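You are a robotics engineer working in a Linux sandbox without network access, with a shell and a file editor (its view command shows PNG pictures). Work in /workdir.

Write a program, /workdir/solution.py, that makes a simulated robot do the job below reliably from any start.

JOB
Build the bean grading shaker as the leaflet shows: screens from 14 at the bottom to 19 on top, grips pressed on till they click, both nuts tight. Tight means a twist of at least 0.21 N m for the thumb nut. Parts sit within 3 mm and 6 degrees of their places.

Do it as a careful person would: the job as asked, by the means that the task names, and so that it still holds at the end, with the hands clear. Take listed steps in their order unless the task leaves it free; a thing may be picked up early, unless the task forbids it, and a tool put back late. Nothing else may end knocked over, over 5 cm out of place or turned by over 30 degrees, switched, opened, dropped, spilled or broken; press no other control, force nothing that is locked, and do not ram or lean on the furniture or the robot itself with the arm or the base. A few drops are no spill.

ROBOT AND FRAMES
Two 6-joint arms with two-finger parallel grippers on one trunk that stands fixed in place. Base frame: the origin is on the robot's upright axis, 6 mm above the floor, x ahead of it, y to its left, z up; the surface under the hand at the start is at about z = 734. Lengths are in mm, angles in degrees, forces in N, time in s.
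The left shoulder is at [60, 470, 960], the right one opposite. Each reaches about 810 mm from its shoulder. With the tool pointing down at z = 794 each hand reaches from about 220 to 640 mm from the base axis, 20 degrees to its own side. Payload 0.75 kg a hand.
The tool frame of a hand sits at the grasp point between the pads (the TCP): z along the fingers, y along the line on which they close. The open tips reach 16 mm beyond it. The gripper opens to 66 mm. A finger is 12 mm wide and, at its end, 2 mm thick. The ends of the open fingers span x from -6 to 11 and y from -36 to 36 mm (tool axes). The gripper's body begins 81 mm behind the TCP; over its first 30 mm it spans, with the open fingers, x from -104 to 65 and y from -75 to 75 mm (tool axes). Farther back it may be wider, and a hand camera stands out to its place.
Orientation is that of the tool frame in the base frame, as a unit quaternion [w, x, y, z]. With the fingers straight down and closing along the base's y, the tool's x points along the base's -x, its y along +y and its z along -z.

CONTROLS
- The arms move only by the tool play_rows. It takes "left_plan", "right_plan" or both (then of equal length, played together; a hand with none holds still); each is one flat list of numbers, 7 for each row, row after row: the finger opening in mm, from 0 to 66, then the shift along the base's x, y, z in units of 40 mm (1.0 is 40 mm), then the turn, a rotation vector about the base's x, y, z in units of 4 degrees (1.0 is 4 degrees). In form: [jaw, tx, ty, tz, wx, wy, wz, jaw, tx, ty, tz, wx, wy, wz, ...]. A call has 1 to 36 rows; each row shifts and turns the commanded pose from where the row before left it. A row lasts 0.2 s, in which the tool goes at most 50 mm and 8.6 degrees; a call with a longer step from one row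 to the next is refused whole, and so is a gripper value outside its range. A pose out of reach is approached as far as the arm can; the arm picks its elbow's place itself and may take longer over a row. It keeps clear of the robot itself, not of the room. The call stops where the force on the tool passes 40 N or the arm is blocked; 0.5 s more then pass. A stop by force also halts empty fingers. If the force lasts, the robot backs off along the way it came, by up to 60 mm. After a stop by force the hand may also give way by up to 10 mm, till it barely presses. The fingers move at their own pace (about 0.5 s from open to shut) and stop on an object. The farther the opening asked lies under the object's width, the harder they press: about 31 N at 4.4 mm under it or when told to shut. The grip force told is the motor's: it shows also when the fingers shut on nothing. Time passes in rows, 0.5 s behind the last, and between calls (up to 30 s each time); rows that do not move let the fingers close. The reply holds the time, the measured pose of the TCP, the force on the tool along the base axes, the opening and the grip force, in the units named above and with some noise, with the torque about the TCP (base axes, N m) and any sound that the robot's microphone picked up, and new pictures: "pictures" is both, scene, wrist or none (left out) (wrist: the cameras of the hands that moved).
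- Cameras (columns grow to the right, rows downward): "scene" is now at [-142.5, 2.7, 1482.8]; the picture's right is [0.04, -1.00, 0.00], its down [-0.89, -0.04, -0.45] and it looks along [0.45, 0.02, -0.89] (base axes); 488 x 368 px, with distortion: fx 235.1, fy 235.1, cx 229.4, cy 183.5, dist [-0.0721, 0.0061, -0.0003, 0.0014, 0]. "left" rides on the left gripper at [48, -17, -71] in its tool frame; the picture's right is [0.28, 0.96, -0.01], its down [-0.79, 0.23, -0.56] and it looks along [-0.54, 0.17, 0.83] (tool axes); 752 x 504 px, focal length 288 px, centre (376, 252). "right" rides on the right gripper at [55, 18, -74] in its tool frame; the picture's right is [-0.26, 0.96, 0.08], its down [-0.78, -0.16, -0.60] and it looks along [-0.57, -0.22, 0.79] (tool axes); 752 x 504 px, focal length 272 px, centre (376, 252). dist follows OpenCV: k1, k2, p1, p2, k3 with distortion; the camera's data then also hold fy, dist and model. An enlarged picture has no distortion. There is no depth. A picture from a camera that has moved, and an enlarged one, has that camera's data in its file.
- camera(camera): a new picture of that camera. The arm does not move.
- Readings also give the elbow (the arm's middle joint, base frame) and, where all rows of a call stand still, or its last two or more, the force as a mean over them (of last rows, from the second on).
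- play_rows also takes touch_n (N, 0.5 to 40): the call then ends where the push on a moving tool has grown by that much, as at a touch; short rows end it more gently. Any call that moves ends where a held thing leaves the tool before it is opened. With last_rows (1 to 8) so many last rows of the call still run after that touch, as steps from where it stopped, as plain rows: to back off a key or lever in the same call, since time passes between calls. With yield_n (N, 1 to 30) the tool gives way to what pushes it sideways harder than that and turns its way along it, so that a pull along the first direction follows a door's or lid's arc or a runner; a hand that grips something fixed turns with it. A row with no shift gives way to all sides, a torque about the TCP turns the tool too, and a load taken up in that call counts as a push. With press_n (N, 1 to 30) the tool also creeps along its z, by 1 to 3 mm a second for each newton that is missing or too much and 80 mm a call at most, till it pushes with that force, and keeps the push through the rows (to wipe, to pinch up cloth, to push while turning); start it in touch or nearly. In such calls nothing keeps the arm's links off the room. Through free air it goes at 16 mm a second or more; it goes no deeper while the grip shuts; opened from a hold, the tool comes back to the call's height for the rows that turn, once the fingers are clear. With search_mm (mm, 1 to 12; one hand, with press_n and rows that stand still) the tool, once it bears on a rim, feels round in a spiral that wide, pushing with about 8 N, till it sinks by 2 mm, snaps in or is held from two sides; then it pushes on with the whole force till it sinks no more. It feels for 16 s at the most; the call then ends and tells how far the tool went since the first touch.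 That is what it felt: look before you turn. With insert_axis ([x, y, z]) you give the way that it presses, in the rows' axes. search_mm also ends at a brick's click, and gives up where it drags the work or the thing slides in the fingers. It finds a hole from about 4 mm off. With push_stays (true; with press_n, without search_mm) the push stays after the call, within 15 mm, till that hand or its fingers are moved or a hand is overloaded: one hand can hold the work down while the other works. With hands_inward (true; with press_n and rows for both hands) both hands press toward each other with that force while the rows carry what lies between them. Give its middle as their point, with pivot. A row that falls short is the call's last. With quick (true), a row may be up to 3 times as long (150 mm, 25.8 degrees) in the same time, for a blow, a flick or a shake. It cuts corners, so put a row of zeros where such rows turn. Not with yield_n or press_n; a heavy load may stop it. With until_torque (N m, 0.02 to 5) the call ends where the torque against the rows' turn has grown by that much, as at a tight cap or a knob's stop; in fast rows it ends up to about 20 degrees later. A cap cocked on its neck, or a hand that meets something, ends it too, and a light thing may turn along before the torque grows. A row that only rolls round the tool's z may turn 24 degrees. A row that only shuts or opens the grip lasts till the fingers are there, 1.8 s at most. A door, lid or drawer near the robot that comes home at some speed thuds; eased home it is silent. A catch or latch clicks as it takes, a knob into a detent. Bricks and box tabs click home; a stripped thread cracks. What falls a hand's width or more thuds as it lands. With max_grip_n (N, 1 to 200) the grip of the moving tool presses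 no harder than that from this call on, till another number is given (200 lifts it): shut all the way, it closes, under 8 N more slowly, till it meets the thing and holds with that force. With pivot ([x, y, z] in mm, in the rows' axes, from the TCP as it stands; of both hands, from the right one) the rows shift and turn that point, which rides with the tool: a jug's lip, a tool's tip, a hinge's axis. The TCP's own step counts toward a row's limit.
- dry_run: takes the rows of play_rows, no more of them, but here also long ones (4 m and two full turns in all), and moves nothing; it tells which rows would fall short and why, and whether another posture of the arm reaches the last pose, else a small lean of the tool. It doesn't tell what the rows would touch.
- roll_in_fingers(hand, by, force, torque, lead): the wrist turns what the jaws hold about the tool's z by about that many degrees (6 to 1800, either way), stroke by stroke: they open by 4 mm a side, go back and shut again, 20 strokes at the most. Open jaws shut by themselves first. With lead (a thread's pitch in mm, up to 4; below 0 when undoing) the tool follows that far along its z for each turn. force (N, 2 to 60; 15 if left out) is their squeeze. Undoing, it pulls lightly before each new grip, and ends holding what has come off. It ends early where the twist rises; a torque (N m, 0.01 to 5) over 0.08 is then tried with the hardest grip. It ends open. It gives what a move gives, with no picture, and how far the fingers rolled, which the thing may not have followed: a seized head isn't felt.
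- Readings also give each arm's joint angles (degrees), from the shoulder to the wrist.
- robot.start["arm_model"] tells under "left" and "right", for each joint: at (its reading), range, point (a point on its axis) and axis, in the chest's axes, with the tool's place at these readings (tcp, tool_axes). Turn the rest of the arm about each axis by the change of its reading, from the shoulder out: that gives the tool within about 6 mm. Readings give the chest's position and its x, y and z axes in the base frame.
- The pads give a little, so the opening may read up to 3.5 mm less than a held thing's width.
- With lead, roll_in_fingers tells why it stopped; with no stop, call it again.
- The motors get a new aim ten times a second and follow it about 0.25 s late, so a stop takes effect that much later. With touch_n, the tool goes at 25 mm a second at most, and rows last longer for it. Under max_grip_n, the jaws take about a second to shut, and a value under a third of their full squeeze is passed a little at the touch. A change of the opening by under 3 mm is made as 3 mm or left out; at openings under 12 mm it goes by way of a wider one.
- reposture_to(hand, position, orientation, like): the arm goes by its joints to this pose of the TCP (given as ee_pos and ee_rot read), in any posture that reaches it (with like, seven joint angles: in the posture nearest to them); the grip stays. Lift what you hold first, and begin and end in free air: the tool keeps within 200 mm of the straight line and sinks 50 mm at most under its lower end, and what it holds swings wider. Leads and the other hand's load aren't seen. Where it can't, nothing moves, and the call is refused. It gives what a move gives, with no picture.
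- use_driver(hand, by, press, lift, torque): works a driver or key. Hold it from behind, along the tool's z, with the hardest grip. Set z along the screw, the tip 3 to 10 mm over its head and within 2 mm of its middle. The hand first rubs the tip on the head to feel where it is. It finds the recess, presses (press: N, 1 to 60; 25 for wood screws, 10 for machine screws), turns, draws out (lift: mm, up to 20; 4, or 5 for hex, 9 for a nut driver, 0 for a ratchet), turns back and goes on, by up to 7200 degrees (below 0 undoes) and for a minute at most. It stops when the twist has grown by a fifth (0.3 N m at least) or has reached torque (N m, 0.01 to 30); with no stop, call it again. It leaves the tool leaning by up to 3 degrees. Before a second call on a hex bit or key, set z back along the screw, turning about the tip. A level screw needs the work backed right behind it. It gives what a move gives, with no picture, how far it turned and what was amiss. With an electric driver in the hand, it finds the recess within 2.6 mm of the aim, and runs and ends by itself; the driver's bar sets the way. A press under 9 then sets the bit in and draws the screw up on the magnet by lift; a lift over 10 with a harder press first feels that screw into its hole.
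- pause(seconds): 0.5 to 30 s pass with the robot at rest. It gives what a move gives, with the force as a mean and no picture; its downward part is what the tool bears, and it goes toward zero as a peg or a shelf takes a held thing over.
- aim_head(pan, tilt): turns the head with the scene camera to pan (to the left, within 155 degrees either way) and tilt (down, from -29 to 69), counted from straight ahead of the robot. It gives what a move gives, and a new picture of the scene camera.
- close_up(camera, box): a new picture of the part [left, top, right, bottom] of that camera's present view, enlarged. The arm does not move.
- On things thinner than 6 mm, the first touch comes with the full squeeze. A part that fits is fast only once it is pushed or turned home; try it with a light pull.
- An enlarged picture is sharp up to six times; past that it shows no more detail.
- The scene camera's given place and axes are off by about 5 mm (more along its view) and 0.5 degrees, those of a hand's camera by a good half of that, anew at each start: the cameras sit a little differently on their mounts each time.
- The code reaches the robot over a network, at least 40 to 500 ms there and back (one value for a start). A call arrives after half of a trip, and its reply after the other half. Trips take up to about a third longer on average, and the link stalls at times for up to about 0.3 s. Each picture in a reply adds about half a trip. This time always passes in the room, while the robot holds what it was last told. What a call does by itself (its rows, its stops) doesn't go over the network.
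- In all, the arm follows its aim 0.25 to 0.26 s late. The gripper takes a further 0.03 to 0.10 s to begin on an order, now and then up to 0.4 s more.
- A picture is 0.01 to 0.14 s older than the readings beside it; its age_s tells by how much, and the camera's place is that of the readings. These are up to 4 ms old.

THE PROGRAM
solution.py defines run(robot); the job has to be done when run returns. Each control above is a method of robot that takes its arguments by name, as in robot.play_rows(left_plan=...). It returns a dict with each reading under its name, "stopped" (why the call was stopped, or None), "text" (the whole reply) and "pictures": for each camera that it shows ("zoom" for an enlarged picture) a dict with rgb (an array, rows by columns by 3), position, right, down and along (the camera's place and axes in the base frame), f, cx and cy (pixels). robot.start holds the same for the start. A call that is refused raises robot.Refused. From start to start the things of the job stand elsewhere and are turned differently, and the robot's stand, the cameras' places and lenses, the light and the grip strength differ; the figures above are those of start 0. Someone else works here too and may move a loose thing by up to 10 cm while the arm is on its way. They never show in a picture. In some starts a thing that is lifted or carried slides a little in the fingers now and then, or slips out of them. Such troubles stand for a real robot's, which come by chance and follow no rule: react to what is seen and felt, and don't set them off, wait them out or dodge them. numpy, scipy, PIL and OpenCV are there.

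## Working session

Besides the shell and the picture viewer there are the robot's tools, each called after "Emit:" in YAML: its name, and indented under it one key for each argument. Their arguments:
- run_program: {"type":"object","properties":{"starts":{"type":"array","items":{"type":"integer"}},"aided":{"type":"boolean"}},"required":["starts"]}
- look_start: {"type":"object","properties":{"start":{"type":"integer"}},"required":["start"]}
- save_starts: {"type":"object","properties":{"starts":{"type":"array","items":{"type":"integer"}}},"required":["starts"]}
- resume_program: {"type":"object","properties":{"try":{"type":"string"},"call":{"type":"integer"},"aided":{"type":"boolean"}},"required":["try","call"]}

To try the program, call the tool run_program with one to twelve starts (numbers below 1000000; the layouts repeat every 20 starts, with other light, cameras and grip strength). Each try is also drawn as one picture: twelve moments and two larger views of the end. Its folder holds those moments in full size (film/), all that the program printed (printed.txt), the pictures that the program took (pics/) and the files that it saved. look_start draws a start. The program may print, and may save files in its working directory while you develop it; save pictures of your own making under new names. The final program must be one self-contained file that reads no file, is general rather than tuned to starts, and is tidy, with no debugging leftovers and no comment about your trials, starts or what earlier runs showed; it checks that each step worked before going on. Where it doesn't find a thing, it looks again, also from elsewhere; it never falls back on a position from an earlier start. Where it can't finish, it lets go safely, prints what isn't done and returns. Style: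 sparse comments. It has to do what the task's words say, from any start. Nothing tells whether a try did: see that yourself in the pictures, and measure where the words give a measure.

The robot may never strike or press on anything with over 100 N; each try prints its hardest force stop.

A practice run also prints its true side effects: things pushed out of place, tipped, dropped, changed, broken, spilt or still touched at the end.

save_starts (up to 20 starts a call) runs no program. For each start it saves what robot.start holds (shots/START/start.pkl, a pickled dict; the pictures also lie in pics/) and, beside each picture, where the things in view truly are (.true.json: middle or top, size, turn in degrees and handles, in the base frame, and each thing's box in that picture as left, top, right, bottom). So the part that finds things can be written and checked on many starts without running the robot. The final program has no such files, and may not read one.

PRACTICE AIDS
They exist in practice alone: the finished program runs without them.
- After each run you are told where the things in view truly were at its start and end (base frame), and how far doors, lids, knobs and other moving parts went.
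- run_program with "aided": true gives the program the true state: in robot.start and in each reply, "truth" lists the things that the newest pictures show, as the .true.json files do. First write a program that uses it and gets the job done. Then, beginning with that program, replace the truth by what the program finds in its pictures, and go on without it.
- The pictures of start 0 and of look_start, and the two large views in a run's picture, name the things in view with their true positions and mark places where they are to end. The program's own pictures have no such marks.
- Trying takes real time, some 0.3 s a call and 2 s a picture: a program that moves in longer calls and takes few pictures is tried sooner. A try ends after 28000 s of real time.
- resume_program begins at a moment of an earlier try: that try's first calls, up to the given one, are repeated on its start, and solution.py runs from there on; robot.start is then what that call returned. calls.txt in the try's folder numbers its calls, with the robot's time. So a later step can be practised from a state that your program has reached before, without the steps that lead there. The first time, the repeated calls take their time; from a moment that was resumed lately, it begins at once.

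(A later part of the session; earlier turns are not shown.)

```bash
cd /workdir && cat src/g_plan.py src/f_cell.py
```

```text
# ---------------------------------------------------------------- planning

PAD, TIPS = np.array([2.5, 0, 10]), np.array([(-5, 0, 16), (11, 0, 16)])
HOVER, PLAY = 55, 9


class Seat(Frame):
    """Where a part belongs on the base, and how far it slides on before it gets there."""

    def __init__(self, base, name, x, z, top):
        super().__init__(pose(np.array([x, 0, z]) * base.scale), base, name=name)
        self.depth, self.part = (top - z) * base.scale, None
        self.caught = self.done = False

    def over(self, height, yaw=0.0):
        return self.T @ pose(height * Z, rz(yaw))

    def offset(self, part):
        return (part.p - self.p) * [1, 1, 0]

    def height(self, part):
        """How far the highest point of the part's foot is over the seat."""
        T = inv(self.T) @ part.T
        return T[2, 3] + np.hypot(T[2, 0] * part.points[:, 0].max(), T[2, 1] * part.radius) * .8

    def near(self, part):
        return self.name == part.name and norm(self.offset(part)) < 25 and part.p[2] > self.p[2] - 6

    def bears(self, part):
        return self.near(part) and norm(self.offset(part)) < 3.5 and self.height(part) < self.depth - 2.5

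    def approach(self, part):
        """Shifts from the seat that lead in: drums come from the front, between the rods."""
        if part.radius < 20:
            return [(self.depth + 32) * Z, (self.depth + 12) * Z]
        up = max(self.depth + 17, TABLE + 55 - self.p[2]) * Z
        return [up + 8 * Z - 85 * self.T[:3, 1], up - 35 * self.T[:3, 1], up]


def hold(kind, lean, offset=np.zeros(3)):
    R = ry(-rad(lean)) @ DOWN
    lowest = R[2] @ PAD - 9 if kind == 'grip' else (TIPS @ R[2]).min()
    if kind in ('screen', 'pan'):
        offset = offset + 6 * R[0, 2] * X + np.interp(abs(lean), [0, 24, 40, 56], [1, 4.5, 7.5, 10.5]) * Z
    return pose(offset - R @ PAD * [1, 1, 0] + (HOLDS[kind][1] - lowest) * Z, R)


def holds(part):
    """Tool poses in the part's frame, before any turn about its axis, each with its cost."""
    offsets = {'bar': np.outer([0, 20, -20, 38, -38], X)}.get(part.kind, [0 * X])
    if part.kind in ('screen', 'pan'):
        offsets = [side * (RIM - WALL / 2) * part.scale * Y for side in (1, -1)]
    tilt = deg(np.arccos(part.T[2, 2].clip(-1, 1)))
    found = [((.6 * lean ** 2 + .4 * (abs(lean) - tilt) ** 2) / 2000 + abs(offset[0]) / 40, hold(part.kind, lean, offset))
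             for lean in [*range(-136, 137, 8), -44, 44, 52, 60] for offset in offsets if abs(abs(lean) - tilt) < 66]
    return sorted(found, key=lambda item: item[0])


def pokes(part):
    """Tool poses with the shut fingertips on the part's top, each with its cost."""
    leans = [(lean, ry(-rad(lean)) @ DOWN) for lean in (0, 20, -20, 32, -32, 44, -44, 52, -52, 60)]
    return [(lean ** 2 / 1000, pose(part.height * Z - R @ [4 + 5 * np.sign(lean), 0, 16], R)) for lean, R in leans]


def turns(part):
    return rad([0, 180] if part.kind == 'bar' else np.arange(0, 360, 10))


def awkward(q):
    if q is None:
        return np.inf
    room = np.minimum((q - Q_MIN) / rad([20, 20, 48, 55, 25, 25]), (Q_MAX - q) / rad([20, 18, 20, 55, 25, 25]))
    return (1 - room).clip(0) ** 2 @ [3, 3, 8, 3, 3, 2]


def body_room(arm, q):
    """How far the hand stays from the robot's deck and from the feet of its arms."""
    x, y, z = apply(forward(arm.side, q), arm.corners).T
    r = np.hypot(x - 60, np.abs(y) - 470)
    return np.min(np.maximum([x - 175, r - 130, r - 100], [z - 865, z - 900, z - 1100]))


def clearance(arm, q, jaw, points, load=None, floor=TABLE):
    """The least room round the hand, and round the fingers and their load, up to 40 mm."""
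    T = arm.place(q)
    solids = [(T, s, 0) for s in arm.tool.shapes] + [(forearm_pose(T, q), s, 0) for s in arm.forearm.shapes]
    solids += [(shifted(T, sign * jaw / 2 * T[:3, 1]), f.shapes[0], 1) for f, sign in zip(arm.fingers, (-1, 1))]
    solids += [(T @ load[0], load[1], 1)] if load else []
    middles = np.array([apply(A, s.middle) for A, s, _ in solids])
    near = cdist(middles, points) < [[s.reach + 40] for _, s, _ in solids]
    room = [min(40, 3 * body_room(arm, q) - 5), 40]
    for (A, s, fine), close in zip(solids, near):
        if close.any():
            room[fine] = min(room[fine], s.distance((points[close] - A[:3, 3]) @ A[:3, :3]).min())
        if floor > TABLE or not fine:
            room[fine] = min(room[fine], (s.corners @ A[2, :3]).min() + A[2, 3] - floor)
    return room


def cheapest(arm, options, jaw, points, load=None, limit=np.inf):
    """Of several lists of tool poses, the cost and the number of the one that is easiest to go through."""
    best = (limit, None)
    first = [awkward(arm.solve(poses[-1])) for poses in options]
    for i in np.argsort(first):
        if first[i] >= best[0]:
            break
        path = [arm.solve(T) for T in reversed(options[i])]
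        strain, crowding = max(map(awkward, path)), 0
        if strain >= best[0] or np.ptp(path, axis=0).max() > 2.5:
            continue
        for q in path:
            if strain + crowding >= best[0]:
                break
            body, fine = clearance(arm, q, jaw, points, load)
            crowding = max(crowding, (max(0, 26 - min(body, 2.2 * fine)) / 9) ** 2 if body > 4 and fine > -1 else np.inf)
        if strain + crowding < best[0]:
            best = (strain + crowding, i)
    return best


class Planner(Cell):
    def obstacles(self, arm, *ignored):
        clouds = [apply(p.T, p.points) for p in self.parts if p not in ignored and p is not arm.held]
        return np.vstack(clouds + [self.clutter])

    def way_out(self, part):
        """Shifts that lead to a part where it lies, on the table or on the base."""
        for seat in self.seats:
            if seat.near(part):
                return [d + 20 * Z for d in seat.approach(part)]
        return [HOVER * Z]

    def picking(self, arm, part, G, limit=np.inf):
        """The cost of the best way to take hold like G, and G turned accordingly."""
        turned = [pose(R=rz(a)) @ G for a in turns(part)]
        if abs(part.T[2, 2]) < .7:
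            level = np.arctan2(part.T[2, 1], part.T[2, 0]) + np.arctan2(G[0, 1], G[1, 1])
            turned = [pose(R=rz(level + a)) @ G for a in (0, np.pi)]
        options = [[shifted(part.T @ H, d) for d in [*self.way_out(part), 0]] for H in turned]
        cost, i = cheapest(arm, options, part.width + PLAY, self.obstacles(arm, part), None, limit)
        return (np.inf, None) if i is None else (cost, turned[i])

    def placing(self, arm, part, G, seat, limit=np.inf):
        """The cost of the best way to the seat for a part held like G, and the part's yaw there."""
        beneath = [s.part for s in self.seats if s.part and abs(s.local[0, 3]) < 1]
        points = self.obstacles(arm, part, *beneath)
        points = points[(points[:, 2] > seat.p[2] + 12) | (self.base.footing(points) > 25)]
        bores = apply(seat.T, [-ROD_X * X * self.scale, ROD_X * X * self.scale] if part.kind == 'bar' else [0 * X])
        load = None if part.radius < 20 else (inv(G), part.hull)
        if part.kind != 'bar':
            points = points[cdist(points[:, :2], bores[:, :2]).min(1) > 8]
        twists = rad([0, 50] if part.kind == 'nut' else [0])
        options = [[shifted(seat.over(0, yaw) @ G, d) for d in seat.approach(part)]
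                   + [seat.over(0, yaw - a) @ G for a in twists] for yaw in turns(part)]
        cost, i = cheapest(arm, options, part.width + 12, points, load, limit)
        return (np.inf, None) if i is None else (cost, turns(part)[i])

    def plan(self, part, seat, variety=0):
        """The cost, the arm and the hold that bring a part to its seat best."""
        best = (np.inf, None, None)
        for (cost, G), arm in product(holds(part), self.arms):
            cost += self.rng.uniform(0, variety)
            pick, H = self.picking(arm, part, G, (best[0] - cost) / .6)
            if H is not None:
                cost += .6 * pick
                cost += self.placing(arm, part, G, seat, best[0] - cost)[0]
                best = min(best, (cost, arm, H), key=lambda item: item[0])
        return best

    def touching(self, part, seat, options):
        """The cost, the arm and the best of the given tool poses at a part on its seat, in the seat's frame."""
        best = (np.inf, None, None)
        for (cost, G), arm in product(options, self.arms):
            strain, yaw = self.placing(arm, part, G, seat, best[0] - cost)
            if yaw is not None:
                best = (cost + strain, arm, pose(R=rz(yaw)) @ G)
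        return best

    def sweep(self, nut, seat):
        """The arm, the hold and the clockwise run of yaws with which a nut on its rod is best turned."""
        points = self.obstacles(self.arms[0], nut)
        points, runs = points[norm((points - seat.p)[:, :2], axis=1) > 13], []
        for arm, lean in product(self.arms, (0, 16, 24, 32, 40, 48, -32, -48)):
            G, yaws, last = hold('nut', lean), [], None
            for yaw in rad(np.arange(720, 0, -10)):
                T = seat.over(4, yaw) @ G
                q = arm.solve(T) if cheapest(arm, [[T]], nut.width + 14, points)[0] < 2.5 else None
                yaws = yaws[-15:] + [yaw] if q is not None and last is not None and norm(q - last) < 1 else [yaw]
                runs.append((len(yaws) - abs(lean) / 5 - awkward(q), arm, G, yaws))
                last = q
        return max(runs, key=lambda run: run[0])[1:]

    def nudging(self, lid, seat):
        """The arm, a tool pose beside the lid's rim and the direction from which the lid is best pushed to the middle."""
        points = self.obstacles(self.arms[0], *[p for p in self.shaker() if p.kind in ('screen', 'lid')])
        turned = [rz(rad(yaw)) @ ry(rad(lean)) @ DOWN for yaw in range(0, 360, 15) for lean in (0, 20, -20, 36, -36, 50)]
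        best = (np.inf, None, None, None)
        for angle, arm in product((0, 15, -15, 30, -30, 45, -45, 60, -60), self.arms):
            side = rz(rad(angle)) @ unit(seat.offset(lid))
            rim = lid.p + lid.radius * side + 2 * Z
            options = [[pose(rim + shift - R @ [3, 0, 16], R) for shift in (45 * side + 30 * Z, 16 * side, 2 * side)]
                       for R in turned if R[:, 2] @ side < .05]
            cost, i = cheapest(arm, options, 0, points, None, best[0] - (angle / 25) ** 2)
            if i is not None:
                best = (cost + (angle / 25) ** 2, arm, options[i][1], side)
        return best[1:]

    def free_places(self, part, count):
        """Some poses in which the part could be laid on bare table."""
        spots = self.rng.permutation(table_spots(14, left=440))
        rests = [part.resting(84 * (part.kind == 'grip'), yaw) for yaw in self.rng.uniform(0, 360, 40)]
        poses = [shifted(rests[i % 40], spot) for i, spot in enumerate(spots)]
        free = np.ones(len(spots), bool)
        for x in np.array([-1, 0, 1]) * (part.points[:, 0].max() - part.radius):
            P = spots + x * np.array(poses)[:, :3, 0]
            gaps = [p.footing(P) - 6 for p in self.parts if p is not part] + [KDTree(self.uneven).query(P)[0]]
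            free &= np.min(gaps, 0) > max(part.radius, 25) + 14
        return [poses[i] for i in np.flatnonzero(free)[:count]]

    def relay(self, part, seat, limit):
        """The arm, the hold and the free place by way of which a part gets to its seat at less than the given cost."""
        def few(costs):
            ranked = sorted(costs, key=lambda item: item[0])
            return [item for arm in self.arms for item in [c for c in ranked if c[1] is arm and c[0] < limit][:5]]

        def easiest(ways, limit):
            best = (np.inf, None, None)
            for cost, arm, G in ways:
                cost += .6 * self.picking(arm, part, G, (min(limit, best[0]) - cost) / .6)[0]
                best = min(best, (cost, arm, G), key=lambda item: item[0])
            return best

        start, best = part.T, None
        firsts = [(arm, self.picking(arm, part, G)) for (_, G), arm in product(holds(part), self.arms)]
        firsts = few([(.6 * cost + 1.5 * (1 + (start @ G)[2, 2]), arm, G) for arm, (cost, G) in firsts if G is not None])
        places = self.free_places(part, (220 if part.kind in ('grip', 'bar') else 35) * (3 if limit > 15 else 1))
        part.T = part.resting(84 * (part.kind == 'grip'), 0)
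        lasts = few([(cost + self.placing(arm, part, G, seat)[0], arm, G)
                     for (cost, G), arm in product(holds(part), self.arms)])
        for part.T in places:
            cost = easiest(lasts, limit)[0] + gap(start, part.T)[0] / 400
            first, arm, G = easiest(firsts, limit - cost)
            if cost + first < limit:
                limit, best = cost + first, (arm, G, part.T)
        part.T = start
        return best

    def route(self, arm, goal):
        """Joint waypoints that lead round everything on the table."""
        points, load = self.obstacles(arm), arm.held and (arm.held.local, arm.held.hull)
        lever = np.array([520, 480, 380, 170, 220, 130])

        def room(q):
            return min(clearance(arm, q, max(arm.jaw, arm.width), points, load, TABLE + 25))

        ends = [(q, room(q) - 3) for q in (arm.q, goal)]

        def clear(q):
            return room(q) >= min(22, *[least + .12 * norm((q - end) * lever) for end, least in ends])

        def passable(a, b):
            steps = np.linspace(a, b, int(norm((b - a) * lever) / 22) + 3)[1:-1]
            return all(clear(q) for q in self.rng.permutation(steps))

        if passable(arm.q, goal):
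            return [goal]
        exits = [arm.solve(shifted(T, length * unit(way))) for T in (arm.place(arm.q), arm.place(goal))
                 for way in (Z, -X, arm.sign * Y, -T[:3, 2], arm.sign * Y - X) for length in (50, 120, 240)]
        exits = [q for q in exits if q is not None and clear(q)]
        for count in (120, 400, 800):
            samples = arm.q + self.rng.uniform(-.3, 1.3, (count, 1)).clip(0, 1) * (goal - arm.q)
            samples += self.rng.normal(size=(count, 6)) * self.rng.uniform(.3, 1.2, (count, 1)) * rad(22)
            free = exits + [q for q in samples if allowed(q, 6) and room(q) > 24]
            nodes = np.array([arm.q, goal] + [q for q in free if min(chain(arm.side, q)[1][0], arm.place(q)[0, 3]) > 190])
            length, tested = cdist(nodes * lever, nodes * lever) + 60, set()
            for _ in range(700):
                total, before = dijkstra(length, indices=1, return_predecessors=True)
                if total[0] > 1e5:
                    break
                path = [0]
                while path[-1] != 1:
                    path.append(before[path[-1]])
                for i, j in zip(path, path[1:]):
                    if (i, j) not in tested and not passable(nodes[i], nodes[j]):
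                        length[i, j] = length[j, i] = 1e6
                        break
                    tested.add((i, j))
                else:
                    return list(nodes[path[1:]])
        raise Trouble(f'the {arm.side} arm finds no free way')

    def travel(self, arm, T):
        arm.trim = np.eye(4)
        goal = arm.solve(T, 0)
        if goal is None:
            raise Trouble('a pose is out of reach')
        arm.follow(self.route(arm, goal), 22 if arm.held else 32)


def seats_on(base):
    """The places of all parts, in the order of the leaflet."""
    stack = [row[1] for row in KIT[:7]] + ['lid']
    rows = [('grip', x, BOARD + .8, PIN_TOP) for x in (-PIN_X, PIN_X)]
    rows += [(name, 0, 17.4 + 27 * level, 25 + 27 * level) for level, name in enumerate(stack)]
    rows += [('clamp bar', 0, ROD_STEP, ROD_TOP)]
    rows += [(name, x, z, ROD_TOP) for name, z in (('buffer', 251.6), ('thumb nut', 267.1)) for x in (-ROD_X, ROD_X)]
    return [Seat(base, *row) for row in rows]


# ---------------------------------------------------------------- looking

class Cell:
    """The robot, and the table as far as it has been seen."""

    def __init__(self, robot):
        self.robot = robot
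        self.arms = [Arm(robot, side) for side in SHOULDER]
        self.links = [link for arm in self.arms for link in arm.links]
        self.parts, self.scale, self.clutter = [], 1.0, np.zeros((0, 3))
        self.head = self.whole = self.base = self.first = self.uneven = None
        self.seats, self.rng = [], np.random.default_rng(0)

    def aim_head(self, pan, tilt):
        self.whole = self.robot.aim_head(pan=pan, tilt=tilt)['pictures']['scene']
        self.head = Frame(camera_pose(self.whole))

    def enlarge(self, point, span, arm=None):
        """An enlarged picture, `span` mm high at the point, from the head or from a hand."""
        camera, whole = (arm.camera, self.robot.start['pictures'][arm.side]) if arm else (self.head, self.whole)
        C = apply(inv(camera.T), point)
        x = C[:2] / max(C[2], 1)
        k1, k2 = whole.get('dist', (0, 0))[:2]
        size = np.array(whole['rgb'].shape[1::-1])
        half = size / 2 * np.clip(span * whole['f'] / max(C[2], 1) / size[1], 1 / 6, .9)
        c = x * (1 + k1 * (x @ x) + k2 * (x @ x) ** 2) * whole['f'] + [whole['cx'], whole['cy']]
        c = c.clip(half, size - half)
        reply = self.robot.close_up(camera=arm.side if arm else 'scene', box=[int(v) for v in (*c - half, *c + half)])
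        return View(reply['pictures']['zoom'], camera, self.links)

    def hand_view(self, arm):
        return View(self.robot.camera(camera=arm.side)['pictures'][arm.side], arm.camera, self.links)

    def overview(self):
        return stitch([self.enlarge(apply(self.head.T, [x, y, 1000]), 400) for y in (-130, 190) for x in (-470, 10, 490)])

    def rescale(self, k, views=()):
        foot = np.r_[self.head.p[:2], TABLE]
        for frame in [self.head, *self.parts, *views]:
            frame.T = shifted(frame.T, (k - 1) * (frame.p - foot))
        self.scale *= k
        for part in self.parts:
            part.resize(self.scale)

    def gauge(self, view):
        """Takes a first size of the kit from the coloured screens."""
        def score(scale):
            return sum(find(view, Part(*row, scale, np.eye(4)), []) for row in KIT[1:5])

        self.scale = max(np.arange(.94, 1.07, .02), key=score)
        self.recognise(view, KIT[:7])
        height = self.head.p[2] - TABLE
        frees = [Free(self.head, [0, 0, 10], 0, pose(self.head.p))] + [p.sliding(10, 0) for p in self.parts]
        fit([(view, p) for p in self.parts], frees, self.parts, (4, 3, 2.5))
        self.rescale(height / (self.head.p[2] - TABLE))

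    def recognise(self, view, rows=KIT, fallen=False):
        """Adds the parts of the kit that the picture shows."""
        for row in rows:
            if sum(p.name == row[1] for p in self.parts) < KIT.count(row):
                part = Part(*row, self.scale, np.eye(4))
                if find(view, part, self.parts, fallen, self.foreign) > part.sure:
                    self.parts.append(part)
                    self.base = part if part.kind == 'base' else self.base

    def foreign(self, part):
        """Whether this is a look-alike that has lain there from the start."""
        if self.first is None:
            return False
        view, places = self.first
        return (cdist([part.middle], places).min() > 15 and support([(view, part)], [], 1.8)[0] > .6
                and likeness(view, table_grey(view), part, []) > .3)

    def register(self, arm, view, mm, degrees):
        """Finds where a hand camera truly was for a frozen view and learns the arm's errors from it."""
        pairs = [(view, p) for p in self.parts]
        first, best = view.T, (0.0,)
        for seed in range(3):
            view.T = first
            search(pairs, Free(view, mm, degrees, arm.tool.T @ pose([0, 0, -150])), self.parts, 5000, seed=seed)
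            covariance = fit(pairs, [Free(view, 5, 1)], self.parts)
            best = max(best, (support(pairs, self.parts)[0], view.T, covariance), key=lambda item: item[0])
            if best[0] > .7:
                break
        if best[0] < .55:
            return False
        view.T = best[1]
        arm.sightings.append((arm.q, view, best[2]))
        arm.calibrate()
        return True

    def adjust(self, overview):
        """Fits the parts and all views together, then takes the kit's size from the arms' travel."""
        views = [view for arm in self.arms for _, view, _ in arm.sightings]
        frees = [Free(self.head, [0, 0, 10], [.7, .7, 0], WORK)] + [Free(v, 5, 1) for v in views]
        fit(list(product([overview] + views, self.parts)), frees + [p.sliding(5, 5) for p in self.parts],
            self.parts, (4, 2.5, 2), 5)
        misfits = []
        for k in (.99, 1, 1.01):
            self.rescale(k, views)
            misfits.append(sum(arm.calibrate() for arm in self.arms))
            self.rescale(1 / k, views)
        a, b, _ = np.polyfit([-.01, 0, .01], misfits, 2)
        self.rescale(1 + np.clip(-b / (2 * max(a, 1)), -.04, .04), views)
        return [arm.calibrate() for arm in self.arms]

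    def locate(self, views, part, mm, degrees, frees=()):
        """Fits a part, the base and further frames to the views; returns how well the part shows, and the covariance."""
        own = [(view, part) for view in views]
        free = Free(part, mm, degrees, pose(part.middle, part.parent and part.parent.T[:3, :3]))
        play = [Free(p, [.5, .5, 0], 0) for p in self.shaker() if p is not part and p.kind in LOOSE_FITS]
        frees, best = [*frees, free, self.base.sliding(1.5, .7), *play], (-1,)
        first = [f.x for f in frees]
        for seed in range(3):
            for f, x in zip(frees, first):
                f.set(x)
            if seed:
                search(own, free, self.parts, seed=seed)
            covariance = fit(list(product(views, self.parts)), frees, self.parts, (5 if seed else 11, 4, 2.5))
            share, count = support(own, self.parts, 1.8)
            best = max(best, (share * (count > 20), [f.x for f in frees], covariance), key=lambda item: item[0])
            if best[0] > .8:
                break
        for f, x in zip(frees, best[1]):
            f.set(x)
        return best[0], best[2]

    def measure(self, arm, part, mm, degrees, spans=(), learn=True):
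        """Finds the tool, the base and a part in fresh pictures; returns how well they confirm the part."""
        hand = self.hand_view(arm)
        views = [hand] + [self.enlarge(part.middle, span, camera) for span, camera in zip(spans, (None, arm))]
        fixed = [(hand, p) for p in self.parts if p is not part]
        tool = Free(arm.tool, 2, .5, arm.camera.T)
        if support(fixed, self.parts, 3)[0] < .65:
            tool = Free(arm.tool, 4, 1.5, arm.camera.T)
            search(fixed, tool, self.parts)
        fit(fixed, [tool], self.parts, (6, 3), 6)
        share, covariance = self.locate(views, part, mm, degrees, [tool])
        seen = arm.tool.T
        if learn and support(fixed, self.parts)[0] > .6:
            arm.sightings.append((arm.q, Frame(arm.camera.T), covariance[:6, :6]))
            camera, load = arm.camera.T, part.T
            arm.calibrate()
            seen = arm.tool.T = camera @ inv(arm.camera.local)
            part.T = load
        arm.trim = seen @ inv(arm.modelled(arm.q))
        steady, count = support(list(product(views, self.shaker())), self.parts, 2.5)
        if spans and count > 60 and steady < .5:
            raise Trouble('the base is not where it was')
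        return share

    def shaker(self):
        return [p for p in self.parts if p.rides_on(self.base)]

    def shows(self, view, part):
        """Whether the picture confirms the part or, where it is mostly hidden, cannot deny it."""
        share, count = support([(view, part)], self.parts, 1.8)
        hidden = count <= .5 * support([(view, part)], [])[1]
        return hidden or (share > .6 and likeness(view, table_grey(view), part, self.parts) > .3)

    def follow_base(self, view):
        pairs, first = [(view, p) for p in self.shaker()], self.base.T
        fit(pairs, [self.base.sliding(2, 1)], self.parts)
        best = (support(pairs, self.parts, 1.8)[0], self.base.T)
        for seed in range(6):
            if best[0] < .8 - .03 * seed:
                self.base.T = first
                search(pairs, self.base.sliding(10 + 12 * seed, 4 + 4 * seed), self.parts, 8000, seed=seed)
                fit(pairs, [self.base.sliding(5, 3)], self.parts)
                best = max(best, (support(pairs, self.parts, 1.8)[0], self.base.T), key=lambda item: item[0])
        self.base.T = best[1]

    def review(self, view):
        """Finds the loose parts again that have moved or fallen."""
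        lost = [p for p in self.parts if not p.rides_on(self.base) and not self.shows(view, p)]
        self.parts = [p for p in self.parts if p not in lost]
        self.recognise(view, KIT, True)
        for part in lost:
            if part.kind in LOOSE_FITS and all(p.name != part.name for p in self.parts):
                part.T = pose([*part.p[:2], TABLE + 10], part.T[:3, :3])
                self.parts.append(part)
                if self.locate([view], part, [25, 25, 6], [12, 12, 20])[0] < .7 or not self.shows(view, part):
                    self.parts.remove(part)
```

```bash
cd /workdir && cat src/c_parts.py src/e_find.py
```

```text
# ---------------------------------------------------------------- the kit and the hand

ROD_X, ROD_TOP, ROD_STEP, PIN_X, PIN_TOP, BOARD = 65.6, 278.8, 238.0, 100.2, 37.6, 15.9
RIM, WALL, DRUM, SPIGOT = 47.9, 2.4, 34.7, 7.2
PROFILES = {
    'screen': [(0, 0, 0), (43, 0, 0), (45, SPIGOT, 0), (RIM, SPIGOT, 1), (RIM, DRUM, 1), (RIM - WALL, DRUM, 1),
               (RIM - WALL, 9.4, 1), (0, 9.4, 0)],
    'pan': [(0, 0, 0), (43, 0, 0), (45, SPIGOT, 0), (RIM, SPIGOT, 1), (RIM, DRUM, 1), (RIM - WALL, DRUM, 1),
            (RIM - WALL, 8, 0), (0, 8, 0)],
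    'lid': [(0, 0, 0), (43, 0, 0), (45, SPIGOT, 0), (RIM, SPIGOT, 0), (RIM, 10.4, 1), (11.1, 10.4, 1),
            (11.1, 30.2, 1), (0, 30.2, 0)],
    'buffer': [(3.9, 0, 0), (10.45, 0, 1), (10.45, 14.8, 1), (3.9, 14.8, 1), (3.9, 0, 0)],
    'nut': [(3.7, 0, 0), (13.35, 0, 1), (13.35, 14.9, 1), (3.7, 14.9, 1), (3.7, 0, 0)],
    'grip': [(0, 20, 0), (4.8, 20, 0), (4.8, 0, 1), (12.5, 0, 1), (12.5, 24, 0), (15.5, 29, 0), (15.5, 43, 0),
             (12, 48, 1), (0, 48, 0)],
    'ring': [(48.4, BOARD, 0), (48.4, 25, 1), (45.6, 25, 1), (45.6, BOARD, 0)],
    'rod': [(6.65, BOARD, 0), (6.65, ROD_STEP, 1), (3.6, ROD_STEP, 1), (3.6, ROD_TOP - .9, 0), (2.7, ROD_TOP, 1),
            (0, ROD_TOP, 0)],
    'pin': [(4.75, BOARD, 0), (4.75, PIN_TOP - 2.4, 0), (3.3, PIN_TOP, 1), (0, PIN_TOP, 0)],
    'hole': [(4.3, 13, 1), (4.3, 0, 0)]}


def shapes_of(kind, scale):
    def lathe(name, x=0.0):
        return Lathe(np.array(PROFILES[name]) * [scale, scale, 1], x * scale)

    def slab(x, y, z):
        return box(*np.array([(-x, x), (-y, y), (0, z)]) * scale, BOX_LINES)

    if kind == 'bar':
        return [slab(81.7, 12.55, 13), lathe('hole', -ROD_X), lathe('hole', ROD_X)]
    if kind == 'base':
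        return [slab(120.2, 59.2, BOARD), lathe('ring'), lathe('rod', -ROD_X), lathe('rod', ROD_X),
                lathe('pin', -PIN_X), lathe('pin', PIN_X)]
    return [lathe(kind)]


KIT = [('pan', 'catch pan', 'pale'), ('screen', 'screen 14', 'blue'), ('screen', 'screen 15', 'red'),
       ('screen', 'screen 16', 'yellow'), ('screen', 'screen 17', 'green'), ('screen', 'screen 18', 'dark'),
       ('screen', 'screen 19', 'pale'), ('base', 'base', 'wood'), ('lid', 'lid', 'pale'), ('bar', 'clamp bar', 'pale'),
       ('grip', 'grip', 'dark'), ('grip', 'grip', 'dark'), ('buffer', 'buffer', 'red'), ('buffer', 'buffer', 'red'),
       ('nut', 'thumb nut', 'yellow'), ('nut', 'thumb nut', 'yellow')]
LOOSE_FITS = ('pan', 'screen', 'lid', 'bar')
TABLE = 738.0  # The work frame is laid through the table top; each arm's place in it is measured.


def rings(*rows):
    a = np.linspace(0, 2 * np.pi, 24, endpoint=False)
    return np.vstack([np.c_[r * np.cos(a), r * np.sin(a), z + 0 * a] for r, z in rows])


# Points that show a part's own colour, and points that are much darker.
SKINS = {
    'pan': (rings((48, 14), (48, 30), (45.4, 18), (45.4, 29)), None),
    'screen': (rings((48, 14), (48, 30), (45.4, 18), (45.4, 29)), None),
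    'base': (rings((20, 16), (35, 16), (55, 16)), None),
    'lid': (rings((28, 10.5), (40, 10.5)), rings((6, 30.3))),
    'bar': (np.array([(x, y, 13.1) for x in range(-50, 51, 10) for y in (-6, 6)]), None),
    'grip': (rings((12.6, 7), (12.6, 17), (15.6, 34), (15.6, 41), (8, 48.1)), None),
    'buffer': (rings((7.5, 14.9), (10.5, 8)), rings((1.5, 14.9))),
    'nut': (rings((9, 15), (13.4, 8)), rings((1.5, 15)))}


# The width between the pads, and how high over a part's foot the fingertips stay.
HOLDS = {'pan': (WALL, 14), 'screen': (WALL, 14), 'lid': (22.2, 13.5), 'bar': (25.1, 2), 'grip': (31, 26),
         'buffer': (20.9, 2.5), 'nut': (26.7, 2.5)}


class Part(Frame):
    def __init__(self, kind, name, colour, scale, T):
        super().__init__(T)
        self.kind, self.name, self.colour = kind, name, colour
        self.sure = {'nut': .75, 'buffer': .75, 'base': .45, 'bar': .55}.get(kind, .6)
        self.squeeze = 5 if kind == 'buffer' else 200  # A hard grip pinches the rubber's bore shut.
        self.hold, self.turned = None, 0.0
        self.resize(scale)

    def resize(self, scale):
        self.scale, self.shapes = scale, shapes_of(self.kind, scale)
        self.points = np.vstack([s.cloud(6) for s in self.shapes])
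        self.height = self.points[:, 2].max()
        self.radius = np.abs(self.points[:, 1]).max()
        self.width = HOLDS.get(self.kind, (0,))[0] * scale
        self.hull = self.shapes[0] if self.kind == 'bar' else prism(self.radius, (0, self.height))

    @property
    def middle(self):
        return apply(self.T, Z * self.height / 2)

    def footing(self, spots):
        """How far spots on the table lie outside the part's outline."""
        d = (spots - self.middle) * [1, 1, 0]
        half = self.points[:, 0].max() - self.radius
        return norm(d - np.outer(np.clip(d @ self.T[:3, 0], -half, half), self.T[:3, 0]), axis=1) - self.radius

    def resting(self, tilt, yaw):
        """The pose in which it lies on a top at height 0, with its middle over the origin."""
        R = rz(rad(yaw)) @ rot(X * rad(tilt))
        middle = R[:, 2] * self.height / 2
        return pose([-middle[0], -middle[1], -(self.points @ R[2]).min()], R)

    def rests(self, fallen=False):
        if self.kind == 'base':
            return [self.resting(0, yaw) for yaw in range(-135, -44, 3)]
        if self.kind == 'bar':
            return [shifted(self.resting(0, yaw), (3 if fallen else 5) * Z) for yaw in range(-180, 0, 4)]
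        if self.kind == 'grip':
            return [self.resting(0, 0), self.resting(180, 0)] + [self.resting(84, yaw) for yaw in range(0, 360, 15)]
        if self.kind in ('nut', 'buffer') and fallen:
            return [self.resting(0, 0)] + [self.resting(90, yaw) for yaw in range(-170, 0, 20)]
        return [self.resting(0, 0)]

    def sliding(self, mm, degrees):
        """Its freedom on the table; the bar may also lean on its ribs."""
        lean = self.kind == 'bar'
        return Free(self, [mm, mm, lean * min(mm, 4)], [lean * degrees, lean * degrees, degrees], pose(self.middle))


def finger(sign):
    rows = [(16, -4, 10.5, -.3, 2.5), (-30, -19, 19, 3.8, 23), (-50, -27, 28, 5.8, 27), (-72, -20, 20, 8, 27)]
    return Hull([(x, sign * y, z) for z, x0, x1, y0, y1 in rows for x in (x0, x1) for y in (y0, y1)])


def prism(radius, zs):
    a = np.arange(12) * np.pi / 6
    return Hull([(x, y, z) for x, y in 1.02 * radius * np.c_[np.cos(a), np.sin(a)] for z in zs])


def hand_body(mount):
    lens = apply(mount, box((-14, 14), (-14, 14), (-24, -1)).corners)
    arm = [(x, mount[1, 3] + y, -108) for x in (20, 60) for y in (-12, 12)]
    motor = [(x, y, z) for x, z in ((20, -94), (20, -143), (-104, -94), (-120, -111), (-120, -143)) for y in (-25, 25)]
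    return [box((-22, 22), (-77, 77), (-95, -72)), box((-36, 33), (-77, 77), (-103, -93)),
            Hull(motor), prism(45, (-235, -140)), Hull(np.vstack([lens, arm]))]


# ---------------------------------------------------------------- finding the parts

def stitch(views, f=950.):
    """One picture from several enlargements by the same camera."""
    low = np.min([-v.centre / v.f for v in views], 0) * f
    size = (np.max([(v.size - v.centre) / v.f for v in views], 0) * f - low).astype(int)
    total = np.zeros((size[1], size[0], 4), np.float32)
    for v in views:
        ramps = [np.minimum(np.arange(n) + .1, n - .9 - np.arange(n)).clip(0, 40) for n in v.size[::-1]]
        weight = np.outer(*ramps)[..., None] ** 2
        M = np.c_[np.eye(2) * f / v.f, -v.centre * f / v.f - low]
        total += cv2.warpAffine(np.dstack([v.rgb * weight, weight]).astype(np.float32), M, tuple(size.tolist()),
                                borderMode=cv2.BORDER_REPLICATE)
    rgb = (total[..., :3] / total[..., 3:] + .5).astype(np.uint8)
    return View({'rgb': rgb, 'f': f, 'cx': .5 - low[0], 'cy': .5 - low[1]}, views[0].parent)


HUES = {'red': (-30, 23, .36), 'yellow': (27, 70, .38), 'green': (90, 175, .21), 'blue': (190, 255, .27),
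        'wood': (-5, 42, .14)}


def coloured(rgb, grey, colour):
    """Which pixels have the named colour, judged against the grey of the table."""
    hsv = cv2.cvtColor((rgb / grey).astype(np.float32).reshape(1, -1, 3), cv2.COLOR_RGB2HSV)
    hue, saturation, value = hsv.reshape(rgb.shape).T
    if colour == 'dark':
        return ((value < .66) & (saturation < .45)).T
    if colour == 'pale':
        return ((value > .45) & (saturation < .3)).T
    low, high, least = HUES[colour]
    return (((hue - low) % 360 < high - low) & (saturation > least)).T


def table_spots(step, far=780, left=540):
    return np.array(list(product(np.arange(200, far, step), np.arange(-600, left, step), [TABLE])))


def table_grey(view):
    spots = table_spots(15)
    spots = spots[np.all(np.abs(spots[:, :2] - [470, -30]) < [200, 300], 1)]
    seen = unhidden(view, spots, [])
    return np.median(view.colours(view.project(spots[seen] if seen.any() else spots)), 0)


def likeness(view, grey, part, others):
    """How well the colours at the part's place agree with the part, from 0 to 1."""
    def sample(points):
        P = apply(part.T, points * part.scale)
        P = P[unhidden(view, P, [part, *others])]
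        return view.colours(view.project(P)) if len(P) > 3 else None

    skin, mark = SKINS[part.kind]
    skin = sample(skin)
    if skin is None:
        return 0.0
    share = coloured(skin, grey, part.colour).mean()
    mark = None if mark is None or part.T[2, 2] < .7 else sample(mark)
    if mark is not None:
        share *= np.interp(np.median(mark.max(1)) / np.percentile(skin.max(1), 70), [.6, .85], [1, 0])
    floor = sample(rings(*[(r, 9.5) for r in range(22, 38, 2)])) if part.kind in ('screen', 'pan') else None
    if floor is not None:
        low, high = np.percentile(floor.mean(1), [12, 80])
        share *= (low < .7 * high) == (part.kind == 'screen')
    return share


def scan(view, grey, part, others, fallen):
    """The resting poses whose outline and colour suit the picture best."""
    spots = table_spots(4 if part.radius > 20 else 2.5)
    skin = SKINS[part.kind][0][::5] if part.radius > 20 else rings((6, 14))[::4]
    uv = view.project(spots[:, None] + skin * part.scale).round().astype(int).clip(0, view.size - 1)
    hits = coloured(view.smooth, grey, part.colour)[uv[..., 1], uv[..., 0]]
    spots = spots[(hits.mean(1) > .45) & view.inside(view.project(spots))]
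    for other in others:
        spots = spots[other.footing(spots) > .7 * part.radius]
    found, cells = [], (spots[:, :2] // 160) @ [100, 1]
    for cell in np.unique(cells):
        here = spots[cells == cell]
        middle = here.mean(0)
        for rest in part.rests(fallen):
            part.T = shifted(rest, middle)
            P, _, normal = outline(view, part, [], {'base': 20, 'bar': 12}.get(part.kind, 3 + part.radius / 8))
            if len(P) > 10:
                score = view.nearness(view.project(P + (here - middle)[:, None]), normal, 3).mean(1)
                found += [(score[i], shifted(rest, here[i])) for i in peaks(score, here, 3)]
    found.sort(key=lambda item: -item[0])
    ends = np.array([apply(T, [(0, 0, 0), (0, 0, part.height)]).ravel() for _, T in found])
    return [found[i][1] for i in peaks(np.array([score for score, _ in found]), ends, 10)]


def peaks(score, places, count):
    score, out = score.copy(), []
    while len(out) < count and np.any(score > 0):
        out.append(np.argmax(score))
        score[norm(places - places[out[-1]], axis=1) < 14] = 0
    return out


def find(view, part, others, fallen=False, foreign=lambda part: False):
    """Puts the part where the picture shows it; returns how sure that is, from 0 to 1."""
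    grey, best = table_grey(view), (0.0, part.T)
    for T in scan(view, grey, part, others, fallen):
        part.T = T
        if likeness(view, grey, part, others) < .25:
            continue
        fit([(view, part)], [part.sliding(4, 6)], others, (5, 2.5), 3)
        T = part.T
        if foreign(part):
            continue
        if part.radius > 20:
            fit([(view, part)], [Free(part, 8, 0)], others, (4, 2.5), 3)
        share, count = support([(view, part)], others)
        best = max(best, (share * min(1, count / 25) * min(1, likeness(view, grey, part, others) / .78), T),
                   key=lambda item: item[0])
    part.T = best[1]
    return best[0]


def clutter(view, parts, side_views=()):
    """Points on all else that stands there, as tall as the pictures let it be, and the spots that aren't bare table."""
    def morph(mask, how, size):
        return cv2.morphologyEx(mask.astype(np.uint8), how, cv2.getStructuringElement(cv2.MORPH_ELLIPSE, (size, size)))

    def fill(mask, uv, value):
        cv2.fillConvexPoly(mask, cv2.convexHull(np.int32(uv)), value)

    spots = table_spots(9, 850, 800)
    grid = spots.reshape(len(np.unique(spots[:, 0])), -1, 1, 3) + np.arange(0, 290, 9)[:, None] * Z
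    u, v = np.moveaxis(view.project(grid).round().astype(int).clip(0, view.size - 1), -1, 0)
    apart = np.min([part.footing(spots) for part in parts], 0).reshape(*grid.shape[:2], 1)
    plain = coloured(view.smooth, table_grey(view), 'pale')
    edges = view.edge_map.min(0) < 1
    labels = cv2.connectedComponents(morph(plain & ~edges, cv2.MORPH_ERODE, 7))[1]
    beside = np.bincount(labels[v, u][..., :1][np.abs(apart - 14) < 5], minlength=labels.max() + 1)
    top = np.argwhere((beside[labels] > 30) & (labels > 0))[:, ::-1]
    table, wider, known = np.zeros((3, *plain.shape), np.uint8)
    fill(table, top, 1)
    fill(wider, np.vstack([top, top * [0, 1], top * [.85, 0]]), 1)
    for part in sorted(parts, key=lambda p: p.kind == 'bar'):
        ribs = part.kind == 'bar'
        for shape in part.shapes[:1] if ribs else part.shapes:
            fill(known, view.project(apply(part.T, shape.cloud(5) * ([1.3, 3.5, 1] if ribs else 1))), 1 + ribs)
    unknown = morph(known, cv2.MORPH_DILATE, 11) == 0
    busy = morph(morph(edges & unknown, cv2.MORPH_CLOSE, 27) & unknown, cv2.MORPH_OPEN, 15)
    filled = np.cumprod(busy[v, u], 2) * morph(wider, cv2.MORPH_ERODE, 15)[v, u][..., :1] * (apart > 30) > 0
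    for side in side_views:
        tall = filled & (grid[..., 2] > TABLE + 45) & ~filled[..., -1:]
        tall[tall] = unhidden(side, grid[tall], parts)
        column, row = side.project(grid[tall]).round().astype(int).T
        filled[tall] = side.edge_map.min(0)[row, column] * norm(grid[tall] - side.p, axis=1) / side.f < 14
    filled = binary_opening(np.cumprod(filled, 2), np.ones((2, 2, 3)))
    uneven = (table == 0) | (busy > 0) | (known == 2) | (unknown & ~plain)
    return grid[filled & ~binary_erosion(filled, border_value=1)], grid[:, :, 0][uneven[v, u][..., 0]]
```

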